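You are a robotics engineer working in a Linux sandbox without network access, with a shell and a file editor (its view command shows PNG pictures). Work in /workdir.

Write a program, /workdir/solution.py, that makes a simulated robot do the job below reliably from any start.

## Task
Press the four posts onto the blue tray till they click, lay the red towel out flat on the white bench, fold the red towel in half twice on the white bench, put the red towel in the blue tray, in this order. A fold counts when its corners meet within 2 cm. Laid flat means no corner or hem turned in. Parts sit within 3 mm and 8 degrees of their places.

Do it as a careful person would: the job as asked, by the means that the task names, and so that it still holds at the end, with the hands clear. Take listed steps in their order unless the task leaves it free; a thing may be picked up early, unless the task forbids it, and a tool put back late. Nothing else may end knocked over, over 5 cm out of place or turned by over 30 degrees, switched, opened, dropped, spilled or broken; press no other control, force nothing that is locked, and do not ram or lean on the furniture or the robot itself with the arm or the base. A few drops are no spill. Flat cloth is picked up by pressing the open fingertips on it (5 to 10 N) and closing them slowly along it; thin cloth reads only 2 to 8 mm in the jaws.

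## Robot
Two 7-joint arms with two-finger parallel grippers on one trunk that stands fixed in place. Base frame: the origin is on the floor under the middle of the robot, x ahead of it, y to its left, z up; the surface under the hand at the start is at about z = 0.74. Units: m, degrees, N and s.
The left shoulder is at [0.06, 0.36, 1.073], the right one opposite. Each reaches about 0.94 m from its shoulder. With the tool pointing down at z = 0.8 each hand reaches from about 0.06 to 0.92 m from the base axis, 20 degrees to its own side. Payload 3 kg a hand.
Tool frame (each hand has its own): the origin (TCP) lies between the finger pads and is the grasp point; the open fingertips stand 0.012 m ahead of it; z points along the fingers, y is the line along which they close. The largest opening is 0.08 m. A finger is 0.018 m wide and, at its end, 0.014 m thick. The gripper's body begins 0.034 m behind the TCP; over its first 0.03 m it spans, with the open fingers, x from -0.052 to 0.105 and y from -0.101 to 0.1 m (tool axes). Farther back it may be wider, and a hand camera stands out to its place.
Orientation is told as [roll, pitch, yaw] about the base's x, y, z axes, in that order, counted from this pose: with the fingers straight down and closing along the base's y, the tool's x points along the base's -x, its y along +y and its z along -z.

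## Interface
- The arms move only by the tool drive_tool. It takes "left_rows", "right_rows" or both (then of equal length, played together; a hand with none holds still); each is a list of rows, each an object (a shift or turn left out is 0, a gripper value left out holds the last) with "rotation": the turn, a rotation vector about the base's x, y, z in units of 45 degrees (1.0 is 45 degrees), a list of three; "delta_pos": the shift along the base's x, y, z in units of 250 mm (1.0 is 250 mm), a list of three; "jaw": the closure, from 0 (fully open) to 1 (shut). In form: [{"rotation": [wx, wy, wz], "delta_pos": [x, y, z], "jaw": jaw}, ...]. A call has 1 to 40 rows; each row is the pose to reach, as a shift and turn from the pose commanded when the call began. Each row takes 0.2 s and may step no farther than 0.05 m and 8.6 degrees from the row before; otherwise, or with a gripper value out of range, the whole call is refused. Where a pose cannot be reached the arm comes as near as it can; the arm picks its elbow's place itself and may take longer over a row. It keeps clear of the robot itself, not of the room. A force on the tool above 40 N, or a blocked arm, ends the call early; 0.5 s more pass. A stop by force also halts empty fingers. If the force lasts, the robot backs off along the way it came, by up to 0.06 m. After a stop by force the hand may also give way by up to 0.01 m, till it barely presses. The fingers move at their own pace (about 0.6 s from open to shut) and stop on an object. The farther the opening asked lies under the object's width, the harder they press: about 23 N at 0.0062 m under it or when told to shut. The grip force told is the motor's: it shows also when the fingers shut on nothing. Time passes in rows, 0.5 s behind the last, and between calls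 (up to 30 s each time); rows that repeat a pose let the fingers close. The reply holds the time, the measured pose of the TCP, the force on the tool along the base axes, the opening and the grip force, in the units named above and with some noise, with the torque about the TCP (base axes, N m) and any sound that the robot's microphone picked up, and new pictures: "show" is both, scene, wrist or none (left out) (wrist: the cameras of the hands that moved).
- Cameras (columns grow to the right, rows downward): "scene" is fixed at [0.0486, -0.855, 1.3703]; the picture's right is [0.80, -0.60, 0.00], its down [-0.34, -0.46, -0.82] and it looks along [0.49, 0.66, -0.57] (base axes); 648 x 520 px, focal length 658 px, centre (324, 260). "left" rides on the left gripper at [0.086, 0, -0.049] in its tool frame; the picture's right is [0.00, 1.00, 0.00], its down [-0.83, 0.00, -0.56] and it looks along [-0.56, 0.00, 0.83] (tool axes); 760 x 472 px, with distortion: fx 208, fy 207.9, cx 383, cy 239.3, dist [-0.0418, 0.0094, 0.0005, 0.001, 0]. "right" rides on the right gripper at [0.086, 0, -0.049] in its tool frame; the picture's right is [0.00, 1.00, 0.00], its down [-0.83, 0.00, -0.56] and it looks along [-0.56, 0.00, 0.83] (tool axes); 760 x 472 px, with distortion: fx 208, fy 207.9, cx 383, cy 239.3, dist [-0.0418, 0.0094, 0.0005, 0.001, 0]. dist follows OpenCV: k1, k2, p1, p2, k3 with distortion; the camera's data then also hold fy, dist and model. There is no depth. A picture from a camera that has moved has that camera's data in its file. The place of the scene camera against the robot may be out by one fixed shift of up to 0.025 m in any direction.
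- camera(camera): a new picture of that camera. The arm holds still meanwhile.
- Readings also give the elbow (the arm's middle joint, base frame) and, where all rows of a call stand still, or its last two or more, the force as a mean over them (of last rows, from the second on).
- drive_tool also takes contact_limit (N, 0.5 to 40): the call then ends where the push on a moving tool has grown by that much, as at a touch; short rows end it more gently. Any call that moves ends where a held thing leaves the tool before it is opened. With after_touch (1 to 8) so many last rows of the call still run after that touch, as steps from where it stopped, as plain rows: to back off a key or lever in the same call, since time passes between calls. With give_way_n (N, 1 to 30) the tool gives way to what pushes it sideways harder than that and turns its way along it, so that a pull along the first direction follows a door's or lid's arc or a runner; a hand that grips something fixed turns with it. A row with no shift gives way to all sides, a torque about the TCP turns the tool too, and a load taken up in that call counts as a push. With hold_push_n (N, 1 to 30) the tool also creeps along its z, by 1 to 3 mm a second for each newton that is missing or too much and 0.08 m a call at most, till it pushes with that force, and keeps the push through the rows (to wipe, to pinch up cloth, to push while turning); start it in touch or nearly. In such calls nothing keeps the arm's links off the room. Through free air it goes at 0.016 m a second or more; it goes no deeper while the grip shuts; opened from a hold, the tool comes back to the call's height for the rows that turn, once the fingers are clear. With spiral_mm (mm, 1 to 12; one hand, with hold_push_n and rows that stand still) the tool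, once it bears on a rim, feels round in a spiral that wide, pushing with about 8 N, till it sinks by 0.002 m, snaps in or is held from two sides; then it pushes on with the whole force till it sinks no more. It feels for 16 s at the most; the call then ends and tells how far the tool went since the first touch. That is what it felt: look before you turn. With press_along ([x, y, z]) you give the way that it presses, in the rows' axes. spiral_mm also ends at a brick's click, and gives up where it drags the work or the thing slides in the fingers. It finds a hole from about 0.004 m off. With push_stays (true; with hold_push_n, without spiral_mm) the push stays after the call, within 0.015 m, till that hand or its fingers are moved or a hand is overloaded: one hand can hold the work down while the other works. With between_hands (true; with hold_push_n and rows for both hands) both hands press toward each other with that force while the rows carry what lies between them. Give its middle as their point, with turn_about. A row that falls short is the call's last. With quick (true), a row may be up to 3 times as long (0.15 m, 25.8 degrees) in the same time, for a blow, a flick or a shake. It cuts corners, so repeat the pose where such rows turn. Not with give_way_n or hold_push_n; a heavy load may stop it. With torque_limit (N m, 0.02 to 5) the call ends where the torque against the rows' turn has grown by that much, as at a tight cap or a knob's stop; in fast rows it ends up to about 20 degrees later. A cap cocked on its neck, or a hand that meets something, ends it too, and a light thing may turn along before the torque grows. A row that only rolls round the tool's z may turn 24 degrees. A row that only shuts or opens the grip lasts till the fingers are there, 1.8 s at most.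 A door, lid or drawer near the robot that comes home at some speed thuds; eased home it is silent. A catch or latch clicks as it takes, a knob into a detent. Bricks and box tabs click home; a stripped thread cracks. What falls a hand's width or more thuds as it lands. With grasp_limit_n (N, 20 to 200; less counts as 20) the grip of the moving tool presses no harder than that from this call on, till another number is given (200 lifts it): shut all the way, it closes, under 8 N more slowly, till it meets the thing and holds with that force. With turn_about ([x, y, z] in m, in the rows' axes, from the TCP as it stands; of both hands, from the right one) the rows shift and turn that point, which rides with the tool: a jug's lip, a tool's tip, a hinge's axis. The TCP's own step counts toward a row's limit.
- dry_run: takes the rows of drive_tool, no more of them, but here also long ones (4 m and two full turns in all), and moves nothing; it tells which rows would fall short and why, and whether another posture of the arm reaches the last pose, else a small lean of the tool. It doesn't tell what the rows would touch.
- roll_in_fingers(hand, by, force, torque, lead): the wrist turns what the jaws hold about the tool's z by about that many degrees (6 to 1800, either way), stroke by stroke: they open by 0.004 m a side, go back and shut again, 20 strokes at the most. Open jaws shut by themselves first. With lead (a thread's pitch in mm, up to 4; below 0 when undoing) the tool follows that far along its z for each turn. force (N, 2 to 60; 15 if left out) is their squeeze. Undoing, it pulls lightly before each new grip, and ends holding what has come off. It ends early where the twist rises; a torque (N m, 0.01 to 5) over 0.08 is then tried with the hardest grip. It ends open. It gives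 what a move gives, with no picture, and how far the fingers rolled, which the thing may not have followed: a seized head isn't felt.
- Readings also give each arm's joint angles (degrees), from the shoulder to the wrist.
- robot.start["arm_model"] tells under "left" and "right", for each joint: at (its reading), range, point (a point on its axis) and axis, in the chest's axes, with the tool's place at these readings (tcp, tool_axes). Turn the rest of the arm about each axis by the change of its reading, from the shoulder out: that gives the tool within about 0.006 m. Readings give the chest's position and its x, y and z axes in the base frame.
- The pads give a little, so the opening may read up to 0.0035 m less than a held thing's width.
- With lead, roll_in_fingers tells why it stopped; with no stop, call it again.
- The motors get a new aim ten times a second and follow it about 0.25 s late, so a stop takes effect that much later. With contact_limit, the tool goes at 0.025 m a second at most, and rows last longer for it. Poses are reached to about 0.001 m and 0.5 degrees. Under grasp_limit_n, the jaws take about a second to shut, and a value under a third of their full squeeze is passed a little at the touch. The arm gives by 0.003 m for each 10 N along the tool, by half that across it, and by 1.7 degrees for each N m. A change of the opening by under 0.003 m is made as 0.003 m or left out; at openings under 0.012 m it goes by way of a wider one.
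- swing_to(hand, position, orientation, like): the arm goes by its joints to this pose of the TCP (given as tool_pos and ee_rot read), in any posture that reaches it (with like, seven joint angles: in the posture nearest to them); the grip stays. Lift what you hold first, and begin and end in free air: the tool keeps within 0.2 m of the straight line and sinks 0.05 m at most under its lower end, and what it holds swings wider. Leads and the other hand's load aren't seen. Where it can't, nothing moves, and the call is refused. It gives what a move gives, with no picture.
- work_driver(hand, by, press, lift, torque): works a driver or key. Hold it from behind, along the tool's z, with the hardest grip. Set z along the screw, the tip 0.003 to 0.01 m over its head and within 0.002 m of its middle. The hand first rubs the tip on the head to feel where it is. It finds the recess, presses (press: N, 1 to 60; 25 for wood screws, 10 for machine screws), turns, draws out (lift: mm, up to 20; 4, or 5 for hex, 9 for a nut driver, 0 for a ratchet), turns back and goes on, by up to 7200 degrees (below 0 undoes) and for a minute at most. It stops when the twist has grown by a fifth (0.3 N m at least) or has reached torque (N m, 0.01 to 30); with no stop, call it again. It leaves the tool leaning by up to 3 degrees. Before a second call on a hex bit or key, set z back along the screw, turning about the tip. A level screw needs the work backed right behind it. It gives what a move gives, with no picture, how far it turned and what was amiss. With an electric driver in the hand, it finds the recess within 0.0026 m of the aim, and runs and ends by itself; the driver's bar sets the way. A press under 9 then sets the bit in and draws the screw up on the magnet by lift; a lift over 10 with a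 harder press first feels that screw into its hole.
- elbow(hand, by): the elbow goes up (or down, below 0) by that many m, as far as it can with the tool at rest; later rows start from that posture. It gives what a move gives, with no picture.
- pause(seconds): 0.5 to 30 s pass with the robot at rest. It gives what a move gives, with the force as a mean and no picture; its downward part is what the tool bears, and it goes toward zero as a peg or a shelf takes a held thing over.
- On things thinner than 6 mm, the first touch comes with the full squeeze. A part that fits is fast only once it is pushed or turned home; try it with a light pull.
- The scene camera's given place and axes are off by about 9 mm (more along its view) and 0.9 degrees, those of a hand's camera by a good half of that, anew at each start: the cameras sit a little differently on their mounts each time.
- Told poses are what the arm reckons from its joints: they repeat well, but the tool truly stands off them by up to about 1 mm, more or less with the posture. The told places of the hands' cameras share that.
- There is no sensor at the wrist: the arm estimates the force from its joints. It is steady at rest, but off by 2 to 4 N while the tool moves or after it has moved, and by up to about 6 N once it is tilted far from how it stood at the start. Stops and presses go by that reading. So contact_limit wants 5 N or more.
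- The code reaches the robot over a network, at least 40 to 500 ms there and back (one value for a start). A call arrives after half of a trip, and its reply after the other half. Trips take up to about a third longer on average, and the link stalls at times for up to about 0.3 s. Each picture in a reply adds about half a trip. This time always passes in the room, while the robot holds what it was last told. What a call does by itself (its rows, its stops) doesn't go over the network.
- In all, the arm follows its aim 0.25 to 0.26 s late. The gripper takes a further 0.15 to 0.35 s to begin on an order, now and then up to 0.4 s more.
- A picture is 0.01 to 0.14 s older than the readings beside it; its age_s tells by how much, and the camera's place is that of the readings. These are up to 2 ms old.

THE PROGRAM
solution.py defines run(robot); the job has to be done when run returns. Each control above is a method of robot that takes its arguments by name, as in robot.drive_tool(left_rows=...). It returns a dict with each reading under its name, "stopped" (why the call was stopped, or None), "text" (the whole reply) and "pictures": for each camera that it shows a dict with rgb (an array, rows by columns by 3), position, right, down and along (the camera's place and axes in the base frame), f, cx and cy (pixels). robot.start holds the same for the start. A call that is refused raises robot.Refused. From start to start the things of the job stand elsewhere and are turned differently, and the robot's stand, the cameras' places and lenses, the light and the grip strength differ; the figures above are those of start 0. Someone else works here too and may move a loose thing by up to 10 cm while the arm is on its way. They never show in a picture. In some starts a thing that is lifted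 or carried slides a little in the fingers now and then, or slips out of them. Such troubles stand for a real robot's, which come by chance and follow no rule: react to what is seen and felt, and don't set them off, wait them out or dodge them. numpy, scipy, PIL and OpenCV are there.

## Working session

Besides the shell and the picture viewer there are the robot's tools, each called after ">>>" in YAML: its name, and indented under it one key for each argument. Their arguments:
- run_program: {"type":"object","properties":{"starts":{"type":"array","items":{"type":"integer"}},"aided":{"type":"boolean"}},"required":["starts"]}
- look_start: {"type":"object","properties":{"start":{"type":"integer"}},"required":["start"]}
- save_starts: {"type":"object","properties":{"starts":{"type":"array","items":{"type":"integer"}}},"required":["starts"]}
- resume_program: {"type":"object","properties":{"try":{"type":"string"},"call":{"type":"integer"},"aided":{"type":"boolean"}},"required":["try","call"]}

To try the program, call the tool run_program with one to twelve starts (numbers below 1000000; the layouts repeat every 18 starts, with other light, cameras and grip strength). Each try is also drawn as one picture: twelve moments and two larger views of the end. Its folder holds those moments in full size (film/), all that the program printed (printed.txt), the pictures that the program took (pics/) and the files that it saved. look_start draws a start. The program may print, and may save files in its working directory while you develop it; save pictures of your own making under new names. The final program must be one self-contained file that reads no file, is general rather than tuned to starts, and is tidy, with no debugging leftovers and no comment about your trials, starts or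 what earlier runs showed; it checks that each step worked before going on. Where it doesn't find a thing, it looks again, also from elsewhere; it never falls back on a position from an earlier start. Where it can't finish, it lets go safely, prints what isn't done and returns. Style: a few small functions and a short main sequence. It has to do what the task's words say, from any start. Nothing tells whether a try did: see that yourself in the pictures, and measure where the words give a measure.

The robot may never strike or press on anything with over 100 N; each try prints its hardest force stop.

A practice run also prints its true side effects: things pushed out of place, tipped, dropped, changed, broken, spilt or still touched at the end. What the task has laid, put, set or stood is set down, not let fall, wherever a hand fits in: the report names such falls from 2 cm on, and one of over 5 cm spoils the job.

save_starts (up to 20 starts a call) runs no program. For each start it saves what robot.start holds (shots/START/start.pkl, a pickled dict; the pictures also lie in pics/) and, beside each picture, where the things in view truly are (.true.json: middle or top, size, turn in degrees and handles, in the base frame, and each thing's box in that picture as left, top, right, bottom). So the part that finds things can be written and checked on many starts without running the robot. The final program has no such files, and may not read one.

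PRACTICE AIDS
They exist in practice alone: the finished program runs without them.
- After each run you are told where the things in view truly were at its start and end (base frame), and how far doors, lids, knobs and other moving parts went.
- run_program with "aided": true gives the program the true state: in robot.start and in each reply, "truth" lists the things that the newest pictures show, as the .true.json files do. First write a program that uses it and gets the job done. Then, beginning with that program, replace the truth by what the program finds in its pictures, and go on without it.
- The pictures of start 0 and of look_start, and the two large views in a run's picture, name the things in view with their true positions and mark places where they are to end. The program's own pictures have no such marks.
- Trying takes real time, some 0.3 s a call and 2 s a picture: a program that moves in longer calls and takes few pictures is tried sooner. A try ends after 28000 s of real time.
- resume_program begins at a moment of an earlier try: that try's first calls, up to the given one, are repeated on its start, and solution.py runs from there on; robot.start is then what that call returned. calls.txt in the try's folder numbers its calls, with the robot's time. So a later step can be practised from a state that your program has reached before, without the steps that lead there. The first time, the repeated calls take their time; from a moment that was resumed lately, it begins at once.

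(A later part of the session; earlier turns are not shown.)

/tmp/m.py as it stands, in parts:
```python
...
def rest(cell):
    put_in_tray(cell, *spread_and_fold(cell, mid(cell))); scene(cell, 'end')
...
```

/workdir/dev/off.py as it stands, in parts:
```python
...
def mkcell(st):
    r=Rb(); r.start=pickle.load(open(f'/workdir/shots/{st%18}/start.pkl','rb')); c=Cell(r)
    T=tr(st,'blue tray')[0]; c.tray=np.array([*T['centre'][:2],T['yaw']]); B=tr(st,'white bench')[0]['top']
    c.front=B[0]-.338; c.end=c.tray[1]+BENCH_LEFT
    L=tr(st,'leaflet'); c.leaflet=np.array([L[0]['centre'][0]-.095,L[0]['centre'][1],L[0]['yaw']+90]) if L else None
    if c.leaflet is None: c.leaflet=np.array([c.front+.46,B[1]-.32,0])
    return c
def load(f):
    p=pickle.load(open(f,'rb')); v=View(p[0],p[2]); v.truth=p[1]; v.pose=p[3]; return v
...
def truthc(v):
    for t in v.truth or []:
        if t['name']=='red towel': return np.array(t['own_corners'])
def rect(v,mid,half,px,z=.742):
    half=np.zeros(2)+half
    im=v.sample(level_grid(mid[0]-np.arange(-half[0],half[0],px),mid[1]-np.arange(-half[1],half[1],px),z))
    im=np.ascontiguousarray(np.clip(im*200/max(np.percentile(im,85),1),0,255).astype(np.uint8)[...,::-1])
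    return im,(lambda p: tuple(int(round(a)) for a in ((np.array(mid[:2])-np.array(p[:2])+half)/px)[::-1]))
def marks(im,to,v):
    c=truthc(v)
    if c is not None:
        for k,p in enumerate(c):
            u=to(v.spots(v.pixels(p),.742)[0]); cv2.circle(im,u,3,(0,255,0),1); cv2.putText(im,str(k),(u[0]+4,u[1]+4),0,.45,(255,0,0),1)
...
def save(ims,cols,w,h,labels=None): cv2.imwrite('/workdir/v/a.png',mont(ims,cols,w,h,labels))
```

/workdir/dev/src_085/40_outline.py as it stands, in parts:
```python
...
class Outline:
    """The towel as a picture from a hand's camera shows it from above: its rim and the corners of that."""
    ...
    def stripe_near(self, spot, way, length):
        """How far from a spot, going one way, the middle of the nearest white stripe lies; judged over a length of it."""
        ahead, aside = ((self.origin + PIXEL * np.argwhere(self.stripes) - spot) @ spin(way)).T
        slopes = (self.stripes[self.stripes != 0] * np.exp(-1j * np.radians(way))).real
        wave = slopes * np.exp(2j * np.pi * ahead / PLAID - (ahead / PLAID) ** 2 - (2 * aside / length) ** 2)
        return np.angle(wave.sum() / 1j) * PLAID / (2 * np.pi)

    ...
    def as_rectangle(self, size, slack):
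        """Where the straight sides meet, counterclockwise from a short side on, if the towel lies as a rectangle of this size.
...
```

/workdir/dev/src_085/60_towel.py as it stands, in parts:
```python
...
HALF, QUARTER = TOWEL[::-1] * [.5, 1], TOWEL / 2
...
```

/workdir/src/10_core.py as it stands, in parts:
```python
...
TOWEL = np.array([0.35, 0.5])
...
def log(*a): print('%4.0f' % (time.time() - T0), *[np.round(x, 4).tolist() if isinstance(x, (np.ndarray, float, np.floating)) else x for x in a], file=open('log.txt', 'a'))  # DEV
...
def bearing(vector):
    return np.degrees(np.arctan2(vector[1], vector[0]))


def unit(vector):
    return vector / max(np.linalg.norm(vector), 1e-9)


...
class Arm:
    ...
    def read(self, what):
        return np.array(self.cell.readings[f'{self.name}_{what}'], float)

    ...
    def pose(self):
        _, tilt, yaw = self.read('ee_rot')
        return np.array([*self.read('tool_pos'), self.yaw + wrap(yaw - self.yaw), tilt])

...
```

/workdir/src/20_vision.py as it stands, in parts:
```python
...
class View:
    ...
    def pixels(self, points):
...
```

```bash
cd /workdir; cat > dev/tD2.py <<'EOF'
import sys,glob,re,ast,numpy as np
np.set_printoptions(suppress=True,linewidth=200)
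def tr(l): m=re.search(r'(\[\[.*\]\]) (\S+)',l); return np.array(ast.literal_eval(m.group(1)))
def hand(seg,n): 
    l=[x for x in seg if re.search(r' t \S+ '+n,x)][-1]; return np.array(ast.literal_eval(re.search(r'(\[[^\]]*\])',l).group(1)))
for d in sorted(sum([glob.glob('/workdir/runs/%s_*'%p) for p in sys.argv[1:]],[])):
    L=open(d+'/log.txt').read().split('\n')
    for i,l in enumerate(L):
        if 'STAGE fold2' not in l: continue
        seg=L[:i]; k=[j for j,x in enumerate(seg) if 'TOWEL taken' in x]
        if not k: continue
        k=k[-1]; kp=[j for j,x in enumerate(seg[:k]) if 'TOWEL seen' in x][-1]
        st={'pre':tr(seg[kp])}; H={}
        for j in range(k,i):
            x=seg[j]
            if ' TOWEL ' in x: st[x.split()[2]]=tr(x); H[x.split()[2]]={n:hand(seg[:j],n) for n in('left','right')}
        if 'landed' not in st or 'seen' not in st: continue
        mv=np.linalg.norm((st['seen']-st['pre'])[:,:2],axis=1)
        car=[0,3] if mv[[0,3]].sum()>mv[[1,2]].sum() else [1,2]
        car=sorted(car,key=lambda j:-st['pre'][j,2]); rest=[{0:1,1:0,2:3,3:2}[j] for j in car]
        o=min(('left','right'),key=lambda n:np.linalg.norm(H['taken'][n][:2]-st['pre'][car,:2].mean(0))); c='left' if o=='right' else 'right'
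        v=H['taken'][o][:2]-H['taken'][c][:2]; span=np.linalg.norm(v); v/=span; u=np.array([v[1],-v[0]]); u*=np.sign(u@(st['pre'][rest]-st['pre'][car]).mean(0)[:2]); R=np.c_[u,v]
        org=st['pre'][rest[1],:2]; f=lambda p:(1000*(p[:2]-org)@R).round().astype(int)
        print(d.split('/')[-1],'open',o,'dir',round(np.degrees(np.arctan2(u[1],u[0]))),'span',round(span*1000),'yaw/tilt',H['taken'][o][3:].round(),H['landed'][o][3:].round(), [x.split('AIM')[1][:45] for x in seg[kp:k] if 'AIM' in x and o in x])
        for s in('pre','taken','near','landed','released','seen'):
            if s in st: print('  %9s'%s,'carT',f(st[s][car[0]]),'carB',f(st[s][car[1]]),'restT',f(st[s][rest[0]]),'restB',f(st[s][rest[1]]),(1000*(st[s][car+rest,2]-.74)).round().astype(int),*(['open',f(H[s][o]),'closed',f(H[s][c])] if s in('taken','near','landed') else []))
        for x in seg[k:]:
            if 'BELOW' in x:
                m=re.findall(r'\[[^\]]*\]',x); print('     BELOW',x.split()[2],*( [f(np.array(ast.literal_eval(m[0]))),m[1],x.split()[-1]] if m else []))
EOF
python3 dev/tD2.py 084 085 | grep -v -A8 -E 'start(58|60)' | cut -c1-170
```

```text
084_start1 open right dir -180 span 223 yaw/tilt [ 90. -16.] [90.  0.] [' right 0 [0.0032, -0.0011] 0.0007']
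        pre carT [-350    2] carB [-356    1] restT [3 3] restB [0 0] [3 1 9 4]
      taken carT [-306   -6] carB [-306   -2] restT [-3  0] restB [-7 -3] [14  7  9  4] open [-304  -12] closed [-304 -235]
       near carT [-178   -4] carB [-178    1] restT [-76   9] restB [-80   6] [78 73  9  4] open [-176  -12] closed [-177 -233]
     landed carT [-118   -6] carB [-118    0] restT [-67   7] restB [-70   5] [19 14 11  4] open [-117  -14] closed [-115 -233]
   released carT [-105    2] carB [-123    1] restT [-62   7] restB [-66   4] [13 16  9  3]
       seen carT [-65   3] carB [-72   4] restT [-64   9] restB [-67   6] [19 19  6  4]
     BELOW right [-75   1] [0.0061, -0.0005] 0.0045
     BELOW left [ -74 -241] [0.0078, 0.0057] 0.0057
085_start54 open right dir -179 span 215 yaw/tilt [91. -4.] [91.  1.] [' right 0 [0.0025, 0.0107] 0.0084']
        pre carT [-346    6] carB [-354    1] restT [ 3 -5] restB [0 0] [10  1 15  3]
      taken carT [-302    6] carB [-314   -1] restT [-7 -6] restB [-10  -1] [19  1 15  4] open [-301  -13] closed [-301 -227]
       near carT [-275    6] carB [-283    2] restT [-180    3] restB [-183    8] [84 62 15  4] open [-273  -12] closed [-275 -225]
     landed carT [-212    8] carB [-225    3] restT [-176    8] restB [-181    8] [23  8  6  3] open [-211  -10] closed [-213 -222]
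   released carT [-169    9] carB [-223    3] restT [-177   10] restB [-182    9] [18 16  3  2]
       seen carT [-163   11] carB [-168    4] restT [-180   11] restB [-184    9] [ 8 15  2  1]
     BELOW right [-170    3] [0.0096, 0.0009] 0.008
     BELOW left [-172 -246] [0.0084, -0.0075] 0.0059
085_start58 open left dir 168 span 217 yaw/tilt [-106.    0.] [-106.    0.] [' left 0 [-0.0047, -0.0022] 0.0047']
        pre carT [-321  -59] carB [-354  -18] restT [ -3 -38] restB [0 0] [10  6 25  1]
      taken carT [-297  -66] carB [-301  -20] restT [-14 -21] restB [-12   3] [30 13 17  1] open [-299  -37] closed [-299 -254]
       near carT [-161 -125] carB [-180  -12] restT [-85 -18] restB [-82   6] [10 78 17  1] open [-179  -28] closed [-165 -242]
     landed carT [-154 -124] carB [-128    7] restT [-85 -22] restB [-83   9] [ 9 17 21  1] open [-126   -9] closed [ -87 -223]
   released carT [-154 -124] carB [-92  10] restT [-84 -29] restB [-83   9] [ 9 14 20  1]
       seen carT [-151 -125] carB [-91  12] restT [-81 -32] restB [-86  10] [ 9 10 18  1]
     BELOW right [ -44 -245] [0.0261, -0.0044] 0.013
     BELOW left [-87   7] [-0.0007, -0.0145] 0.0031
085_start60 open right dir -177 span 210 yaw/tilt [ 93. -11.] [93.  1.] [' right 0 [-0.002, 0.0063] 0.0109']
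        pre carT [-335   29] carB [-312    4] restT [10  8] restB [0 0] [16  1  3  2]
      taken carT [-285   24] carB [-306    0] restT [3 9] restB [-7  1] [27  1  2  2] open [-285   12] closed [-285 -198]
       near carT [-212   21] carB [-333 -141] restT [-120   -2] restB [-131  -11] [94  1  4  2] open [-212    8] closed [-213 -199]
     landed carT [-159   -6] carB [-317 -163] restT [-123   -7] restB [-132  -16] [33  1  3  2] open [-159  -18] closed [-165 -227]
   released carT [-141   -5] carB [-319 -162] restT [-120  -11] restB [-132  -18] [30  1  1  2]
       seen carT [-230  -20] carB [-327 -164] restT [-122  -13] restB [-133  -18] [8 1 1 3]
     BELOW right [-117   -4] [0.0003, -0.0257] 0.0016
     BELOW left [-124 -237] [-0.0055, -0.0181] 0.0026
085_start61 open right dir 75 span 227 yaw/tilt [-14. -24.] [-14. -27.] [' right 0 [-0.005, 0.0026] 0.0033']
        pre carT [-357    5] carB [-356    1] restT [-4  4] restB [0 0] [4 2 2 1]
      taken carT [-311   -4] carB [-325    1] restT [-7 -2] restB [-4 -6] [25  6  2  1] open [-311   -8] closed [-311 -235]
       near carT [-287   -5] carB [-298    1] restT [-191   19] restB [-186   15] [87 61  2  1] open [-286   -8] closed [-282 -234]
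     landed carT [-233   10] carB [-247   14] restT [-176   12] restB [-174   10] [25  7  7  1] open [-232    7] closed [-223 -219]
   released carT [-184   15] carB [-189   14] restT [-176   15] restB [-173   12] [ 5 18  3  1]
       seen carT [-177   14] carB [-182   11] restT [-176   14] restB [-174   11] [ 4 10  2  1]
     BELOW right [-191   21] [0.0005, 0.0131] 0.0019
     BELOW left [-181 -230] [0.0075, 0.0157] 0.0041
085_start64 open left dir 15 span 230 yaw/tilt [-75.  12.] [-74.  12.] [' left 0 [0.0017, -0.0011] 0.0047']
        pre carT [-353   -6] carB [-357   -1] restT [0 4] restB [0 0] [16  1  3  1]
      taken carT [-317  -24] carB [-318  -18] restT [-10  10] restB [-10   6] [49 14  3  1] open [-308   -9] closed [-308 -239]
       near carT [-193  -24] carB [-195  -18] restT [-93  15] restB [-94  11] [110  79   3   1] open [-184   -8] closed [-182 -236]
     landed carT [-149  -19] carB [-150  -14] restT [-95  18] restB [-95  14] [48 18  3  1] open [-138   -5] closed [-118 -232]
   released carT [-165  -11] carB [-166   -8] restT [-95  18] restB [-95  14] [19  8  3  1]
       seen carT [-73  -5] carB [-89  -9] restT [-87  16] restB [-88  12] [10 22  3  1]
     BELOW right [ -77 -234] [0.01, 0.0154] 0.0035
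     BELOW left [-96  12] [-0.0062, 0.0039] 0.0025
085_start65 open left dir -11 span 230 yaw/tilt [-99.   0.] [-98.  -1.] [' left 0 [0.0029, -0.0008] 0.0076']
        pre carT [-356  -11] carB [-349    2] restT [-10  -1] restB [0 0] [9 6 8 1]
      taken carT [-306  -23] carB [-304  -23] restT [-18   2] restB [-7  4] [10 14  8  1] open [-303  -13] closed [-303 -243]
       near carT [-186  -18] carB [-182  -18] restT [-101    6] restB [-89   8] [73 76  9  1] open [-181   -8] closed [-174 -236]
     landed carT [-138  -24] carB [-133  -25] restT [-100   11] restB [-89  14] [13 16  7  1] open [-132  -15] closed [-102 -242]
   released carT [-133  -20] carB [-127  -26] restT [-103   12] restB [-92  15] [35 31  7  1]
       seen carT [-63  -8] carB [-82 -13] restT [-104   13] restB [-94  17] [4 7 7 1]
     BELOW right [ -62 -229] [0.0167, 0.0176] 0.0074
     BELOW left [-91   1] [-0.005, -0.0071] 0.0077
085_start66 open right dir -179 span 214 yaw/tilt [ 92. -14.] [91.  1.] [' right 0 [0.0, 0.0048] 0.004']
        pre carT [-331   10] carB [-351   16] restT [ 9 13] restB [0 0] [16  1 12 15]
      taken carT [-291    8] carB [-301   14] restT [6 6] restB [-4 -7] [31  7 12 15] open [-300   -1] closed [-300 -215]
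       near carT [-166    6] carB [-176   19] restT [-59   5] restB [-68  -8] [96 75 10 14] open [-175    1] closed [-172 -211]
     landed carT [-78 -13] carB [-89   0] restT [-58   7] restB [-70  -6] [35 14  9 11] open [-88 -19] closed [-105 -229]
   released carT [-49   3] carB [-65   2] restT [-56  13] restB [-66  -1] [ 7 31  9  9]
       seen carT [-51  14] carB [-59  16] restT [-61  23] restB [-64  16] [ 1 16  2  1]
     BELOW right [-46  -3] [0.0344, -0.0193] 0.0034
     BELOW left [ -63 -251] [0.0136, -0.0271] 0.0051
085_start67 open right dir 166 span 216 yaw/tilt [76.  0.] [75.  0.] [' right 0 [0.0023, 0.0029] 0.001']
        pre carT [-359   10] carB [-354    7] restT [-6  3] restB [0 0] [7 5 6 1]
      taken carT [-311    8] carB [-310    1] restT [-13   1] restB [-7 -2] [25  1  5  1] open [-310  -11] closed [-310 -228]
       near carT [-234    9] carB [-233    1] restT [-134    4] restB [-128    1] [88 64  6  1] open [-232  -11] closed [-235 -225]
     landed carT [-173    7] carB [-177    0] restT [-127    2] restB [-125    1] [27  7  5  1] open [-171  -13] closed [-167 -226]
   released carT [-158    7] carB [-168    0] restT [-127    2] restB [-125    2] [25 19  6  1]
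       seen carT [-125   12] carB [-153    6] restT [-130    8] restB [-126    6] [ 5 11  5  1]
     BELOW right [-130    1] [0.0084, -0.0008] 0.0009
     BELOW left [-126 -249] [0.0149, -0.009] 0.0074
085_start68 open right dir 77 span 220 yaw/tilt [-15. -24.] [-15. -34.] [' right 0 [-0.0062, -0.0009] 0.0009']
        pre carT [-360   11] carB [-357   10] restT [-13   2] restB [0 0] [2 1 2 1]
      taken carT [-315    6] carB [-342    3] restT [-16   0] restB [-4 -2] [21  9  2  1] open [-314   -4] closed [-314 -224]
       near carT [-187   -1] carB [-378 -130] restT [-79  -7] restB [-67 -10] [80  4  2  1] open [-186  -10] closed [-191 -227]
     landed carT [-117   -8] carB [-308 -183] restT [-70 -12] restB [-59 -14] [17  7  3  1] open [-117  -17] closed [-118 -235]
   released carT [-101  -12] carB [-309 -183] restT [-69 -11] restB [-61 -12] [31  7  3  1]
       seen carT [-64 -25] carB [-309 -186] restT [-70 -10] restB [-63 -11] [20  7  5  1]
     BELOW right [-75  -4] [0.0156, -0.005] 0.0034
     BELOW left [ -77 -260] [0.0198, -0.0153] 0.0045
085_start68 open right dir 87 span 219 yaw/tilt [ -2. -12.] [ -2. -15.] [' right 0 [-0.0026, 0.0001] 0.0013']
        pre carT [-356   -5] carB [-352   -3] restT [ -2 -11] restB [0 0] [ 5  3  1 12]
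      taken carT [-308   -3] carB [-307   -1] restT [ -5 -14] restB [-3 -3] [13 22  1 12] open [-306  -15] closed [-306 -234]
       near carT [-183   -7] carB [-182   -4] restT [-81  -3] restB [-80   9] [74 83  1 12] open [-180  -17] closed [-178 -235]
     landed carT [-112   -2] carB [-112    1] restT [-70  -2] restB [-69  10] [13 21  1 11] open [-111  -12] closed [-105 -228]
   released carT [-80   1] carB [-77   5] restT [-69   0] restB [-69  11] [26 24  1 10]
       seen carT [-70   1] carB [-69   7] restT [-72  -2] restB [-70   9] [13 15  1  8]
     BELOW right [-71   3] [0.0158, 0.0055] 0.0059
     BELOW left [ -64 -236] [0.02, 0.0111] 0.0009
085_start69 open left dir 179 span 221 yaw/tilt [-91.  -2.] [-91.  -0.] [' left 0 [0.0041, -0.003] 0.0042']
        pre carT [-346    2] carB [-354   -4] restT [5 2] restB [0 0] [16  9  3  2]
      taken carT [-307  -21] carB [-304  -23] restT [-7  0] restB [-12  -1] [49 20  3  3] open [-304  -16] closed [-304 -237]
       near carT [-179  -25] carB [-175  -25] restT [-72  -2] restB [-77  -3] [113  85   4   3] open [-175  -19] closed [-176 -238]
     landed carT [-118  -21] carB [-116  -22] restT [-68  -1] restB [-73  -2] [53 24  4  4] open [-116  -16] closed [-102 -234]
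   released carT [-64  -6] carB [-78 -12] restT [-67  -2] restB [-72  -2] [ 6 10  2  2]
       seen carT [-64  -6] carB [-72 -12] restT [-68  -2] restB [-74  -2] [7 8 3 2]
     BELOW right [ -62 -261] [0.0191, 0.0075] 0.0035
     BELOW left [-75  -1] [0.0054, -0.0049] 0.0033
```

```bash
cd /workdir; cat > dev/tD3.py <<'EOF'
import sys,glob,re,ast,numpy as np
np.set_printoptions(suppress=True,linewidth=200)
def tr(l): m=re.search(r'(\[\[.*\]\]) (\S+)',l); return np.array(ast.literal_eval(m.group(1)))
def hand(seg,n): 
    l=[x for x in seg if re.search(r' t \S+ '+n,x)][-1]; return np.array(ast.literal_eval(re.search(r'(\[[^\]]*\])',l).group(1)))
rows={}
for d in sorted(sum([glob.glob('/workdir/runs/%s_*'%p) for p in sys.argv[1:]],[])):
    L=open(d+'/log.txt').read().split('\n')
    for k,l in enumerate(L):
        if 'TOWEL taken' not in l or 'CreaseHold' in L[k+1]: continue
        kp=[j for j,x in enumerate(L[:k]) if 'TOWEL seen' in x][-1]
        pre,tk=tr(L[kp]),tr(l); H={n:hand(L[:k],n) for n in('left','right')}
        span=np.linalg.norm((H['left']-H['right'])[:2]); out=[]
        for n,o in(('right','left'),('left','right')):
            v=(H[n]-H[o])[:2]/span
            for j in sorted(range(4),key=lambda j:-pre[j,2]):
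                if np.linalg.norm(pre[j,:2]-H[n][:2])<.09: out.append((n,j,round(1000*(tk[j]-pre[j])[:2]@v),round(1000*(pre[j,:2]-H[n][:2])@v)))
        rows.setdefault(span>.28,[]).append((d.split('/')[-1],out))
for k,r in rows.items():
    print('fold',1 if k else 2)
    for x in r: print(' ',*x)
EOF
python3 dev/tD3.py 061 065 080 084 085
```

```text
fold 1
  061_start21 [('right', 0, -8, 10), ('left', 1, -9, 19)]
  061_start21 []
  061_start22 [('right', 1, 0, 10), ('left', 0, -6, 16)]
  061_start22 []
  061_start24 [('right', 0, -3, 11), ('left', 1, -7, 5)]
  061_start24 []
  061_start25 [('right', 1, -4, 11), ('left', 0, -11, 10)]
  061_start25 []
  061_start28 [('right', 3, 1, 18), ('left', 2, -4, 10)]
  061_start28 []
  061_start29 [('right', 3, -25, 8), ('left', 2, -4, 16)]
  061_start29 []
  061_start31 [('right', 2, 0, 13), ('left', 3, 1, 14)]
  061_start31 []
  061_start32 [('right', 1, -3, 28), ('left', 0, -14, 13)]
  061_start32 []
  061_start32 []
  061_start33 [('right', 2, 1, 12), ('left', 3, -11, 11)]
  061_start33 []
  061_start34 [('right', 2, 0, 13), ('left', 3, -15, 14)]
  061_start34 []
  065_start135 [('right', 2, 4, 8), ('left', 3, -15, 9)]
  065_start135 []
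  065_start19 [('right', 2, -3, 15), ('left', 3, -26, 10)]
  065_start19 []
  065_start23 [('right', 0, 8, -5), ('left', 1, -8, 12)]
  065_start23 [('right', 2, 10, 26)]
  065_start26 [('right', 0, -2, 13), ('left', 1, -26, 11)]
  065_start26 []
  065_start30 [('right', 3, -7, 12), ('left', 2, -7, 13)]
  065_start36 [('right', 1, 0, 10), ('left', 0, -22, 18)]
  065_start46 [('right', 3, -13, 22), ('left', 2, 2, 9)]
  065_start46 []
  065_start47 [('right', 3, -3, 12), ('left', 2, -5, 5)]
  080_start9 []
  080_start9 [('right', 1, 1, -59), ('right', 0, 0, -72)]
  085_start54 []
  085_start58 [('right', 0, -12, 17), ('left', 1, -25, 15)]
  085_start58 []
  085_start60 []
  085_start61 []
  085_start64 []
  085_start65 [('right', 0, -1, 20), ('left', 1, -2, 19)]
  085_start65 []
  085_start66 []
  085_start67 []
  085_start69 []
fold 2
  061_start21 [('left', 0, -3, 9), ('left', 3, -1, 15)]
  061_start22 [('left', 0, -15, 19), ('left', 3, -1, 12)]
  061_start24 [('left', 0, -8, 0), ('left', 3, -13, 13)]
  061_start25 [('left', 1, -12, 1), ('left', 2, -11, 18)]
  061_start28 [('left', 2, -11, 15), ('left', 1, -13, 12)]
  061_start29 [('left', 3, -6, -47), ('left', 0, -1, 8)]
  061_start31 [('left', 3, -12, 11), ('left', 0, -4, 11)]
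  061_start32 [('left', 1, 5, -16), ('left', 2, -3, 16)]
  061_start33 [('left', 3, -2, 10), ('left', 0, 0, 7)]
  061_start34 [('left', 3, -16, 13), ('left', 0, 1, 11)]
  065_start135 [('left', 2, -16, 17), ('left', 1, -14, 22)]
  065_start19 [('left', 3, -16, 18), ('left', 0, -13, 9)]
  065_start23 [('left', 1, -25, 5), ('left', 2, -10, 15)]
  065_start26 [('left', 0, -23, -5), ('left', 3, -19, 9)]
  065_start46 [('left', 0, -12, 13), ('left', 3, -20, 10)]
  065_start47 [('left', 1, -16, 18), ('left', 2, -14, 5)]
  080_start9 []
  084_start1 [('right', 3, -8, 14), ('right', 0, -3, 13)]
  085_start54 [('right', 1, -1, 19), ('right', 2, -3, 14)]
  085_start58 [('left', 1, -7, -22), ('left', 2, -2, 19)]
  085_start60 [('right', 0, -5, 17), ('right', 3, -4, -8)]
  085_start61 [('right', 3, -9, 13), ('right', 0, 0, 8)]
  085_start64 [('left', 3, -18, 3), ('left', 0, -16, 8)]
  085_start65 [('left', 0, -12, 2), ('left', 3, -25, 15)]
  085_start66 [('right', 1, -2, 11), ('right', 2, -2, 17)]
  085_start67 [('right', 2, -2, 21), ('right', 1, -6, 18)]
  085_start68 [('right', 2, -6, 16), ('right', 1, -7, 14)]
  085_start68 [('right', 0, 1, 10), ('right', 3, 1, 12)]
  085_start69 [('left', 1, -23, 18), ('left', 2, -19, 12)]
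```

```bash
cd /workdir; for s in 67 54 64; do grep -n -E "TOWEL folded|kept" runs/085_start$s/log.txt | grep -B3 -A1 "TOWEL folded" | tail -5 | cut -c1-200; done; cat dev/pv.py
```

```text
544:1522 kept 58 scene
554:1561 kept 59 right
555:1563 kept 60 left
556:1563 TOWEL folded [[0.408, 0.051, 0.741], [0.434, 0.044, 0.751], [0.405, 0.045, 0.745], [0.411, 0.048, 0.745]] 0.26 0.761 {'01': 27, '02': 7, '03': 4, '12': 29, '13': 23, '23': 7}
561:1570 kept 61 left
462:1373 kept 48 scene
472:1421 kept 49 right
473:1423 kept 50 left
474:1423 TOWEL folded [[0.482, 0.065, 0.742], [0.465, 0.065, 0.748], [0.47, 0.072, 0.755], [0.486, 0.067, 0.741]] 0.26 0.761 {'01': 17, '02': 14, '03': 4, '12': 9, '13': 21, '23': 17}
479:1431 kept 51 left
414:1131 kept 47 scene
424:1181 kept 48 right
425:1182 kept 49 left
426:1182 TOWEL folded [[0.692, 0.27, 0.762], [0.688, 0.29, 0.741], [0.688, 0.294, 0.743], [0.707, 0.278, 0.75]] 0.26 0.762 {'01': 20, '02': 24, '03': 17, '12': 4, '13': 22, '23': 25}
431:1190 kept 50 left
exec(open('/workdir/dev/off.py').read())
d=sorted(glob.glob('/workdir/runs/*'))[-1] if len(sys.argv)<4 else glob.glob('/workdir/runs/'+sys.argv[3]+'*')[0]
fs=sorted(glob.glob(d+'/p*.pkl')); sel=eval(sys.argv[1]); cols=int(sys.argv[2])
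fs=[f for f in fs if int(f.split('/')[-1][1:4]) in sel]; ims=[]
for f in fs:
    v=load(f); im=np.ascontiguousarray(v.picture['rgb'][...,::-1]); im=cv2.resize(im,None,fx=2,fy=2,interpolation=cv2.INTER_CUBIC); c=truthc(v)
    if c is not None:
        for k,p in enumerate(v.pixels(c)): u=tuple((2*p+.5).round().astype(int).clip(-5000,5000).tolist()); cv2.circle(im,u,4,(0,255,0),1); cv2.putText(im,str(k),(u[0]+5,u[1]+5),0,.6,(255,255,0),2)
    ims.append(im[0:750,0:1000] if 'scene' in f else im[330:810,446:1086] if v.pose[2]<.9 else im[100:760,320:1200])
w=1560//cols; save(ims,cols,w,w*3//4,[f.split('/')[-1][:-4] for f in fs])
```

```bash
cd /workdir; cat > dev/tD4.py <<'EOF'
exec(open('/workdir/dev/off.py').read())
ims=[];lab=[]
for s in (67,54,64,65,61,66,69,68):
    d='/workdir/runs/085_start%d'%s; L=open(d+'/log.txt').read().split('\n')
    i=[k for k,l in enumerate(L) if 'TOWEL folded' in l][-1]
    ns=[int(l.split()[2]) for l in L[i-3:i] if 'kept' in l]
    vs=[load(glob.glob(d+'/p%03d_*'%n)[0]) for n in ns]
    c=np.array([truthc(v) for v in vs if truthc(v) is not None][0]).mean(0)
    v=min(vs,key=lambda v:np.linalg.norm(v.pose[:2]-c[:2]))
    im,to=rect(v,c,.07,.00036,z=.746); marks(im,to,v); ims.append(im); lab.append(str(s))
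save(ims,4,390,390,lab)
EOF
python3 dev/tD4.py
```

```text
(no output)
```

View /workdir/v/a.png

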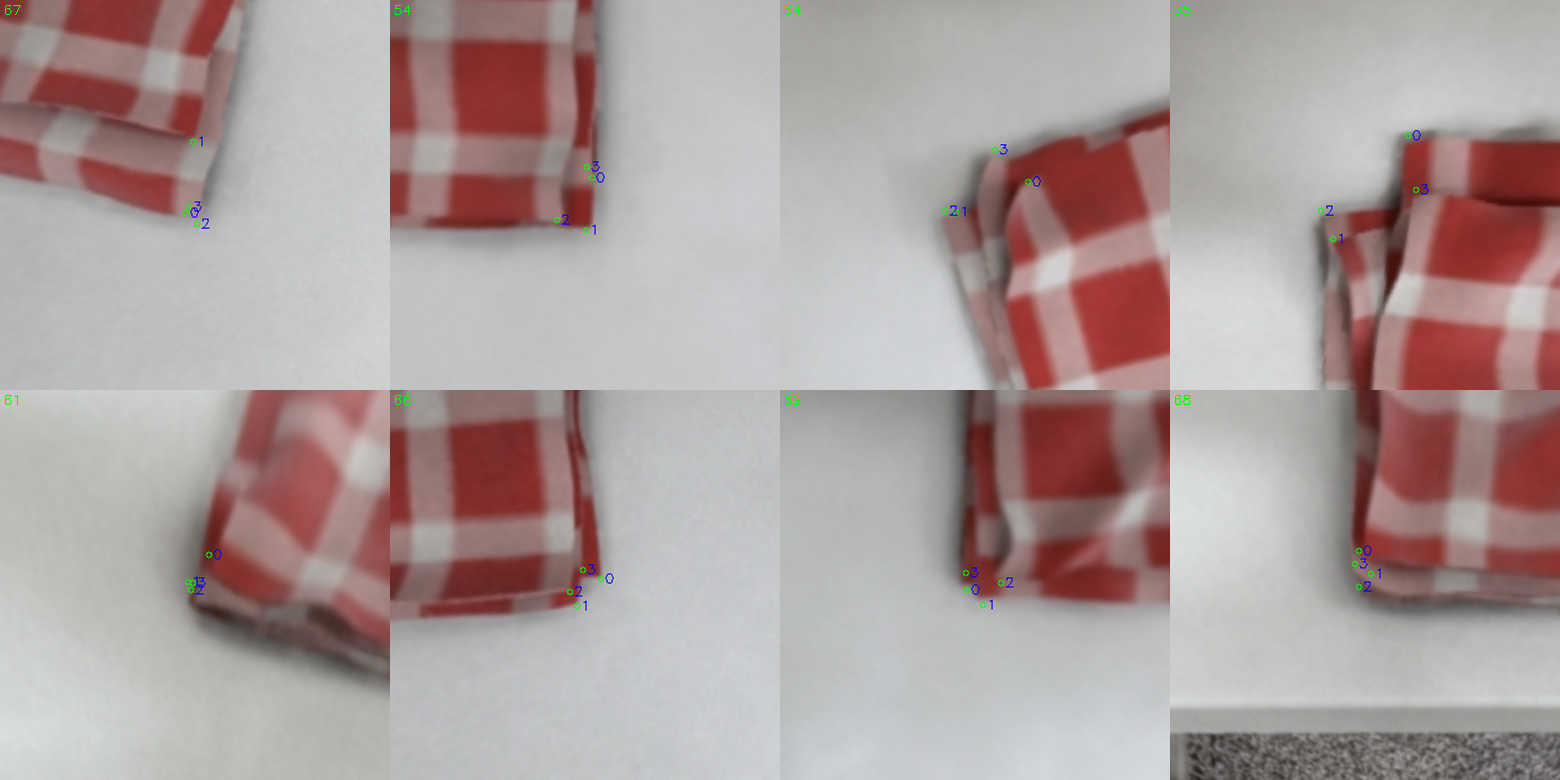

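```bash
cd /workdir; cat > dev/tD5.py <<'EOF'
exec(open('/workdir/dev/off.py').read())
ims=[];lab=[]
d='/workdir/runs/085_start67'
for n in (57,58,59,61):
    v=load(glob.glob(d+'/p%03d_*'%n)[0]); c=truthc(v).mean(0)
    if n<59:
        im=v.picture['rgb'][...,::-1]; u=v.pixels(np.array([.47,.12,.75])).astype(int); im=cv2.resize(im[u[1]-70:u[1]+70,u[0]-70:u[0]+70],None,fx=5,fy=5,interpolation=cv2.INTER_CUBIC)
    else: im,to=rect(v,[.5,.14],.17,.0005,z=.746); marks(im,to,v)
    ims.append(im); lab.append(str(n))
save(ims,2,600,600,lab)
EOF
python3 dev/tD5.py; sed -n 535,556p runs/085_start67/log.txt | cut -c1-200
```

```text
1493 kept 56 left
1493 BELOW left [0.4689, 0.2986] [0.0149, -0.009] 0.0074
1493 TOWEL near [[0.411, 0.055, 0.741], [0.513, 0.03, 0.804], [0.512, 0.022, 0.828], [0.416, 0.051, 0.746]] 0.27 0.838 {'03': 6, '12': 8, '13': 99}
1508   t 594.7 left [0.5034, 0.2663, 0.7638, -104.4, 0.3] F [0.2, -0.9, 1.2] w 0.0046 14.4 q [18.0, 24.0, -4.0, 144.0, 7.0, 12.0, -97.0]
1508   t 594.7 right [0.4564, 0.0588, 0.7656, 75.4, 0.2] F [-0.3, 0.7, 3.4] w 0.0032 23.1 q [31.0, 36.0, 14.0, 119.0, -19.0, 27.0, -16.0]
1510 kept 57 scene
1510 TOWEL landed [[0.408, 0.056, 0.741], [0.459, 0.044, 0.747], [0.453, 0.039, 0.767], [0.41, 0.054, 0.745]] 0.26 0.777 {'01': 52, '02': 48, '03': 3, '12': 8, '13': 50, '23': 46}
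1520   t 597.3 left [0.4788, 0.273, 0.8089, -104.4, 0.3] F [-0.9, 0.7, -0.5] w 0.0196 0.0 q [19.0, 13.0, -6.0, 151.0, 4.0, 16.0, -96.0]
1520   t 597.3 right [0.4321, 0.0643, 0.8088, 75.4, 0.2] F [-0.5, 0.2, -2.3] w 0.0203 0.0 q [31.0, 29.0, 17.0, 123.0, -17.0, 30.0, -15.0]
1522 kept 58 scene
1522 TOWEL released [[0.408, 0.055, 0.741], [0.45, 0.047, 0.759], [0.439, 0.042, 0.765], [0.41, 0.054, 0.746]] 0.26 0.772 {'01': 43, '02': 34, '03': 2, '12': 12, '13': 41, '23': 31}
1526   t 599.7 left [0.5408, 0.2568, 0.7626, -104.4, 0.4] F [0.3, 1.2, 1.6] w 0.0 18.7 q [18.0, 28.0, -5.0, 136.0, 7.0, 17.0, -97.0]
1526   t 599.7 right [0.4932, 0.0491, 0.7638, 75.4, 0.1] F [-0.5, 1.3, -0.1] w 0.0 17.7 q [28.0, 39.0, 14.0, 114.0, -18.0, 29.0, -20.0]
1534   t 601.8 right [0.4931, 0.0496, 0.7571, 75.4, 0.0] F [-0.4, 1.0, 3.5] w 0.0 17.4 q [27.0, 40.0, 16.0, 113.0, -17.0, 30.0, -22.0]
1542   t 603.9 left [0.5401, 0.2566, 0.7566, -104.4, 0.1] F [1.0, -0.5, 3.1] w 0.0 19.0 q [18.0, 29.0, -5.0, 135.0, 7.0, 19.0, -97.0]
1554   t 606.4 left [0.5017, 0.2666, 0.7578, -104.4, 0.3] F [2.5, 0.6, 4.1] w 0.08 0.1 q [18.0, 25.0, -5.0, 142.0, 6.0, 15.0, -97.0]
1554   t 606.4 right [0.4557, 0.0595, 0.7582, 75.4, -0.1] F [0.9, -0.6, 4.6] w 0.08 0.5 q [30.0, 38.0, 15.0, 118.0, -18.0, 27.0, -17.0]
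1560   t 608.4 left [0.5016, 0.2665, 0.8665, -104.4, 0.3] F [-1.9, 0.7, -1.6] w 0.08 0.1 q [20.0, 6.0, -7.0, 147.0, 1.0, 27.0, -93.0]
1560   t 608.4 right [0.4546, 0.0587, 0.8653, 75.4, 0.2] F [-0.8, 0.6, -0.7] w 0.0798 0.0 q [26.0, 24.0, 20.0, 121.0, -12.0, 37.0, -20.0]
1561 kept 59 right
1563 kept 60 left
1563 TOWEL folded [[0.408, 0.051, 0.741], [0.434, 0.044, 0.751], [0.405, 0.045, 0.745], [0.411, 0.048, 0.745]] 0.26 0.761 {'01': 27, '02': 7, '03': 4, '12': 29, '13': 23, '23': 7}
```

View /workdir/v/a.png

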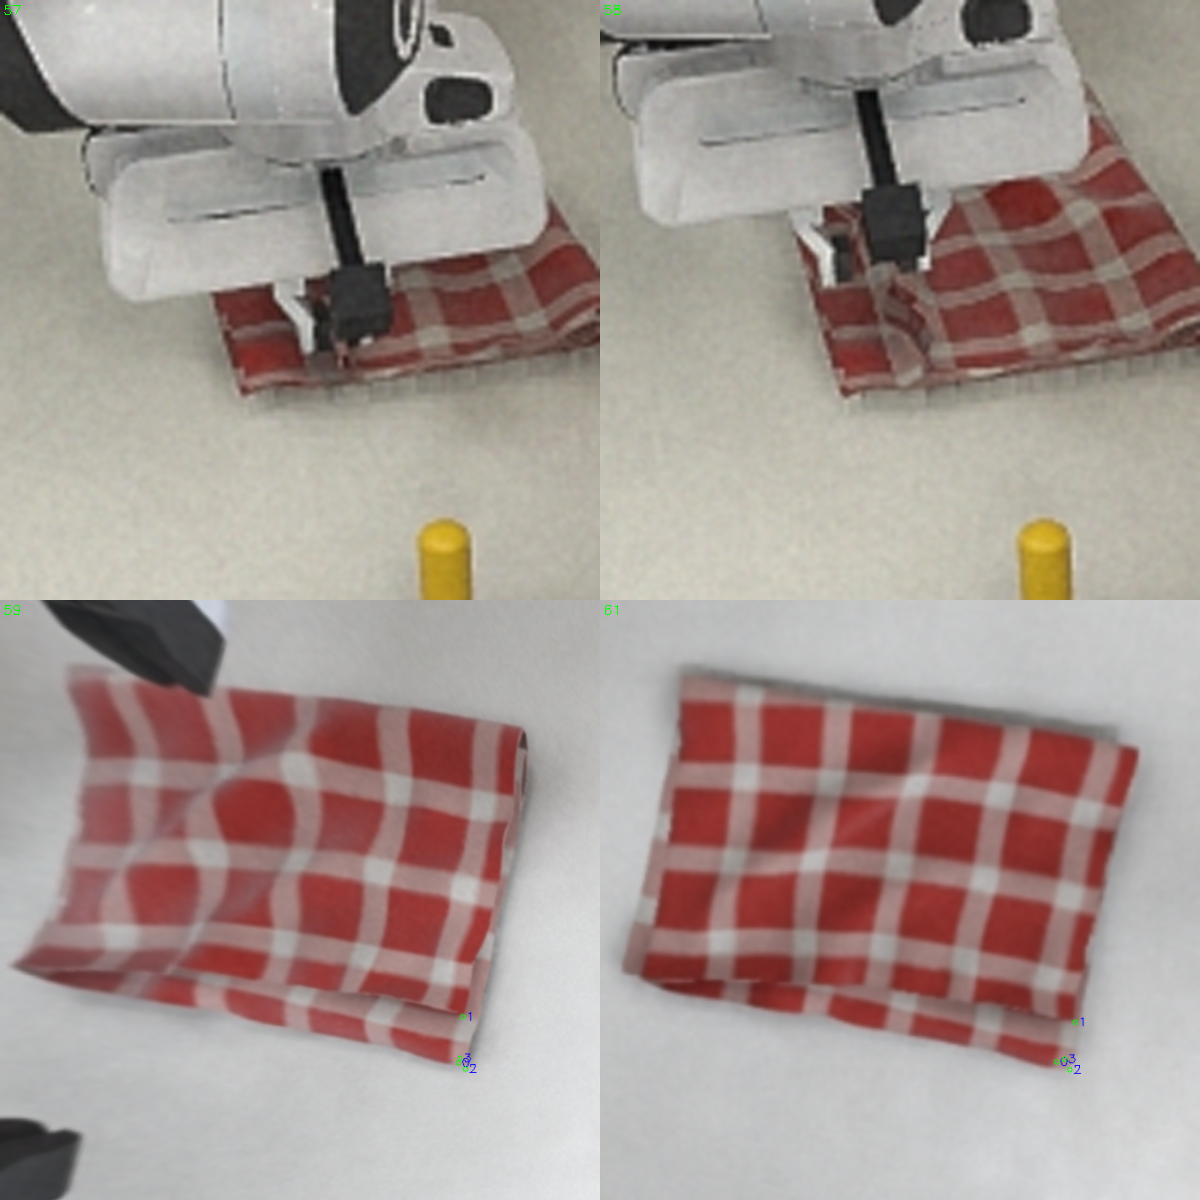

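```bash
cd /workdir; cat > dev/tD6.py <<'EOF'
exec(open('/workdir/dev/off.py').read())
import re,ast
def trl(l): m=re.search(r'(\[\[.*\]\]) (\S+)',l); return np.array(ast.literal_eval(m.group(1)))
rows=[]
for d in sorted(glob.glob('/workdir/runs/06[15]_*')+glob.glob('/workdir/runs/08[045]_*')):
    L=open(d+'/log.txt').read().split('\n'); cell=mkcell(int(d.split('start')[1]))
    pic=lambda k:load(glob.glob(d+'/p%03d_*'%int([x for x in L[:k] if ' kept ' in x][-1].split()[2]))[0])
    for i,l in enumerate(L):
        if 'STAGE fold2' not in l or 'RECT' not in L[i-1] or 'seen' not in L[i-2]: continue
        k=[j for j,x in enumerate(L[:i]) if 'TOWEL taken' in x][-1]; kp=[j for j,x in enumerate(L[:k]) if 'TOWEL seen' in x][-1]
        pre,c=trl(L[kp]),trl(L[i-2]); A,B=Outline(cell,pic(kp)),Outline(cell,pic(i))
        mv=np.linalg.norm((c-pre)[:,:2],axis=1); car=[0,3] if mv[[0,3]].sum()>mv[[1,2]].sum() else [1,2]
        e=max(int(1000*np.linalg.norm((c[a]-c[b])[:2])) for a,b in itertools.combinations(range(4),2))
        ra,rb=A.as_rectangle(HALF,.04),B.as_rectangle(QUARTER,.03)
        if ra is None or rb is None: rows.append((e,d.split('/')[-1],'rejected')); continue
        def meas(T,r,spot,longside):
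            tips=np.array([x.tip for x in r]); j=np.linalg.norm(tips-spot,axis=1).argmin()
            a,b=tips[j-1]-tips[j],tips[(j+1)%4]-tips[j]
            if (np.linalg.norm(a)<np.linalg.norm(b))==longside: a,b=b,a
            a,b=unit(a),unit(b); p=tips[j]+.07*a+.06*b
            return 1000*np.array([T.stripe_near(p,bearing(a),.1),T.stripe_near(p,bearing(b),.1)]),1000*(c[:,:2]-tips[j])@np.c_[a,b],r[j].blunt
        m0,_,_=meas(A,ra,pre[car,:2].mean(0),True); m1,off,bl=meas(B,rb,np.median(c[:,:2],0),False)
        order=sorted(car,key=lambda j:pre[j,2]); order+=[{0:1,1:0,2:3,3:2}[j] for j in order[::-1]]
        tips=np.array([x.tip for x in rb]); sides=np.linalg.norm(np.roll(tips,-1,0)-tips,axis=1)
        w=lambda x:(x+15)%49-15
        rows.append((e,d.split('/')[-1],'pre',((m0+[70,60])%49).round(),'post',((m1+[70,60])%49).round(),'delta',round(w(m1[0]-m0[0])),'true u',off[order,0].round(),'v',off[order,1].round(),'blunt',round(1000*bl),round(1000*max(x.blunt for x in rb)),(1000*sides).round()))
for r in sorted(rows,key=lambda r:r[0]): print(*r)
EOF
python3 dev/tD6.py
```

```text
8 085_start61 pre [40.  1.] post [48. 18.] delta 7 true u [ 5.  0. -1. -3.] v [4. 1. 0. 4.] blunt 5 5 [177. 256. 178. 247.]
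9 084_start1 pre [36. 47.] post [46. 19.] delta 11 true u [12.  5.  4.  7.] v [ 3.  4. -2.  1.] blunt 1 2 [182. 251. 181. 257.]
10 065_start19 pre [42.  1.] post [44. 16.] delta 2 true u [12.  8.  8. 18.] v [ 2.  2.  3. -2.] blunt 3 3 [185. 255. 178. 258.]
10 085_start68 pre [40. 48.] post [46. 20.] delta 5 true u [4. 5. 7. 4.] v [-1.  5.  7. -3.] blunt 1 5 [185. 258. 184. 250.]
10 085_start69 pre [23. 17.] post [33.  5.] delta 10 true u [10.  2.  5. 11.] v [ 9.  4. -1. -1.] blunt 4 11 [184. 253. 169. 253.]
11 061_start31 pre [40.  2.] post [47. 16.] delta 7 true u [8. 1. 4. 3.] v [ 1. 10.  1. -2.] blunt 1 5 [177. 255. 181. 266.]
13 085_start66 pre [28. 18.] post [29.  6.] delta 1 true u [10.  2. 11. 15.] v [ 7.  9. -0.  6.] blunt 8 8 [171. 252. 182. 253.]
16 061_start33 pre [37. 45.] post [41. 22.] delta 4 true u [ 3.  3.  9. 15.] v [ 7.  1. 13. -2.] blunt 6 6 [179. 256. 179. 265.]
18 061_start24 pre [38. 26.] post [6. 4.] delta 17 true u [21. 10. 14. 12.] v [ 7. 18. 14. -0.] blunt 15 15 [190. 258. 177. 252.]
18 061_start34 pre [39. 48.] post [45. 18.] delta 6 true u [10.  8. 25. 23.] v [ 5.  4. -6. -0.] blunt 8 8 [186. 251. 180. 262.]
19 061_start21 pre [43. 20.] post [ 4. 48.] delta 11 true u [18. 11. -0. -0.] v [-4.  2.  3. -5.] blunt 4 4 [182. 262. 182. 252.]
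21 085_start54 pre [24. 20.] post [31.  9.] delta 7 true u [10.  5. 22. 26.] v [9. 2. 2. 4.] blunt 3 13 [178. 253. 186. 257.]
23 061_start28 pre [26. 47.] post [36. 18.] delta 10 true u [20.  4.  0.  8.] v [ 4.  0. -7. -8.] blunt 0 7 [178. 253. 178. 265.]
23 065_start46 pre [39.  1.] post [ 8. 21.] delta 18 true u [27. 10. 10.  6.] v [ 5. 20. -1.  8.] blunt 14 14 [189. 256. 176. 263.]
24 061_start25 pre [24. 27.] post [36.  3.] delta 12 true u [10.  3. 21. 15.] v [  8.  12.  -5. -10.] blunt 12 12 [181. 254. 172. 245.]
24 085_start64 pre [40.  0.] post [43. 23.] delta 3 true u [16. -0. 13. 14.] v [20. 16. -4. -1.] blunt 14 14 [184. 256. 181. 256.]
26 061_start22 pre [42. 11.] post [49. 45.] delta 7 true u [16. -3.  5.  5.] v [-6. 14.  8. -6.] blunt 3 18 [181. 255. 184. 252.]
29 085_start67 pre [22. 48.] post [ 1. 21.] delta 28 true u [29.  1.  6.  2.] v [6. 2. 6. 8.] blunt 2 7 [176. 252. 190. 260.]
37 065_start47 pre [23. 12.] post [42. 20.] delta 18 true u [ 8. 24. 29. 36.] v [24. 10. -0.  1.] blunt 24 24 [196. 272. 159. 264.]
46 085_start65 pre [39. 22.] post [ 8. 15.] delta 18 true u [26.  6. 40. 29.] v [33. 31.  6.  3.] blunt 32 32 [201. 244. 174. 263.]
47 061_start32 pre [24. 35.] post [47. 46.] delta 23 true u [32.  1. 10.  3.] v [-3. 31. 33. 14.] blunt 19 19 [192. 263. 176. 276.]
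67 061_start29 pre [40.  8.] post [45. 16.] delta 4 true u [ 3.  6.  4. -2.] v [ 4. 66. 68.  1.] blunt 4 4 [177. 258. 180. 257.]
84 065_start26 pre [38. 27.] post [33. 46.] delta -5 true u [82. 75.  3. -1.] v [12. 28. 18. -1.] blunt 5 16 [165. 258. 179. 264.]
92 065_start135 pre [26.  1.] post [27. 15.] delta 1 true u [14. -2. 15. -5.] v [-1. 15. 92. 12.] blunt 9 9 [172. 261. 173. 264.]
150 085_start58 pre [24. 19.] post [29. 43.] delta 5 true u [ 6. 89.  4.  1.] v [ -6. 113.  39.  -3.] blunt 2 18 [168. 258. 184. 255.]
227 080_start9 pre [43.  1.] post [36. 45.] delta -7 true u [  9. 165. 120.  18.] v [157. -12.   2. 169.] blunt 0 19 [158. 234. 190. 253.]
255 085_start60 pre [34. 20.] post [11. 21.] delta 26 true u [229. 115.   7.  19.] v [157.  19.  20.  23.] blunt 17 17 [145. 240. 173. 260.]
282 065_start23 pre [26. 23.] post [32. 18.] delta 7 true u [226.  30.   5.  13.] v [200.  13.  15.   5.] blunt 13 13 [183. 256. 174. 252.]
302 085_start68 rejected
```

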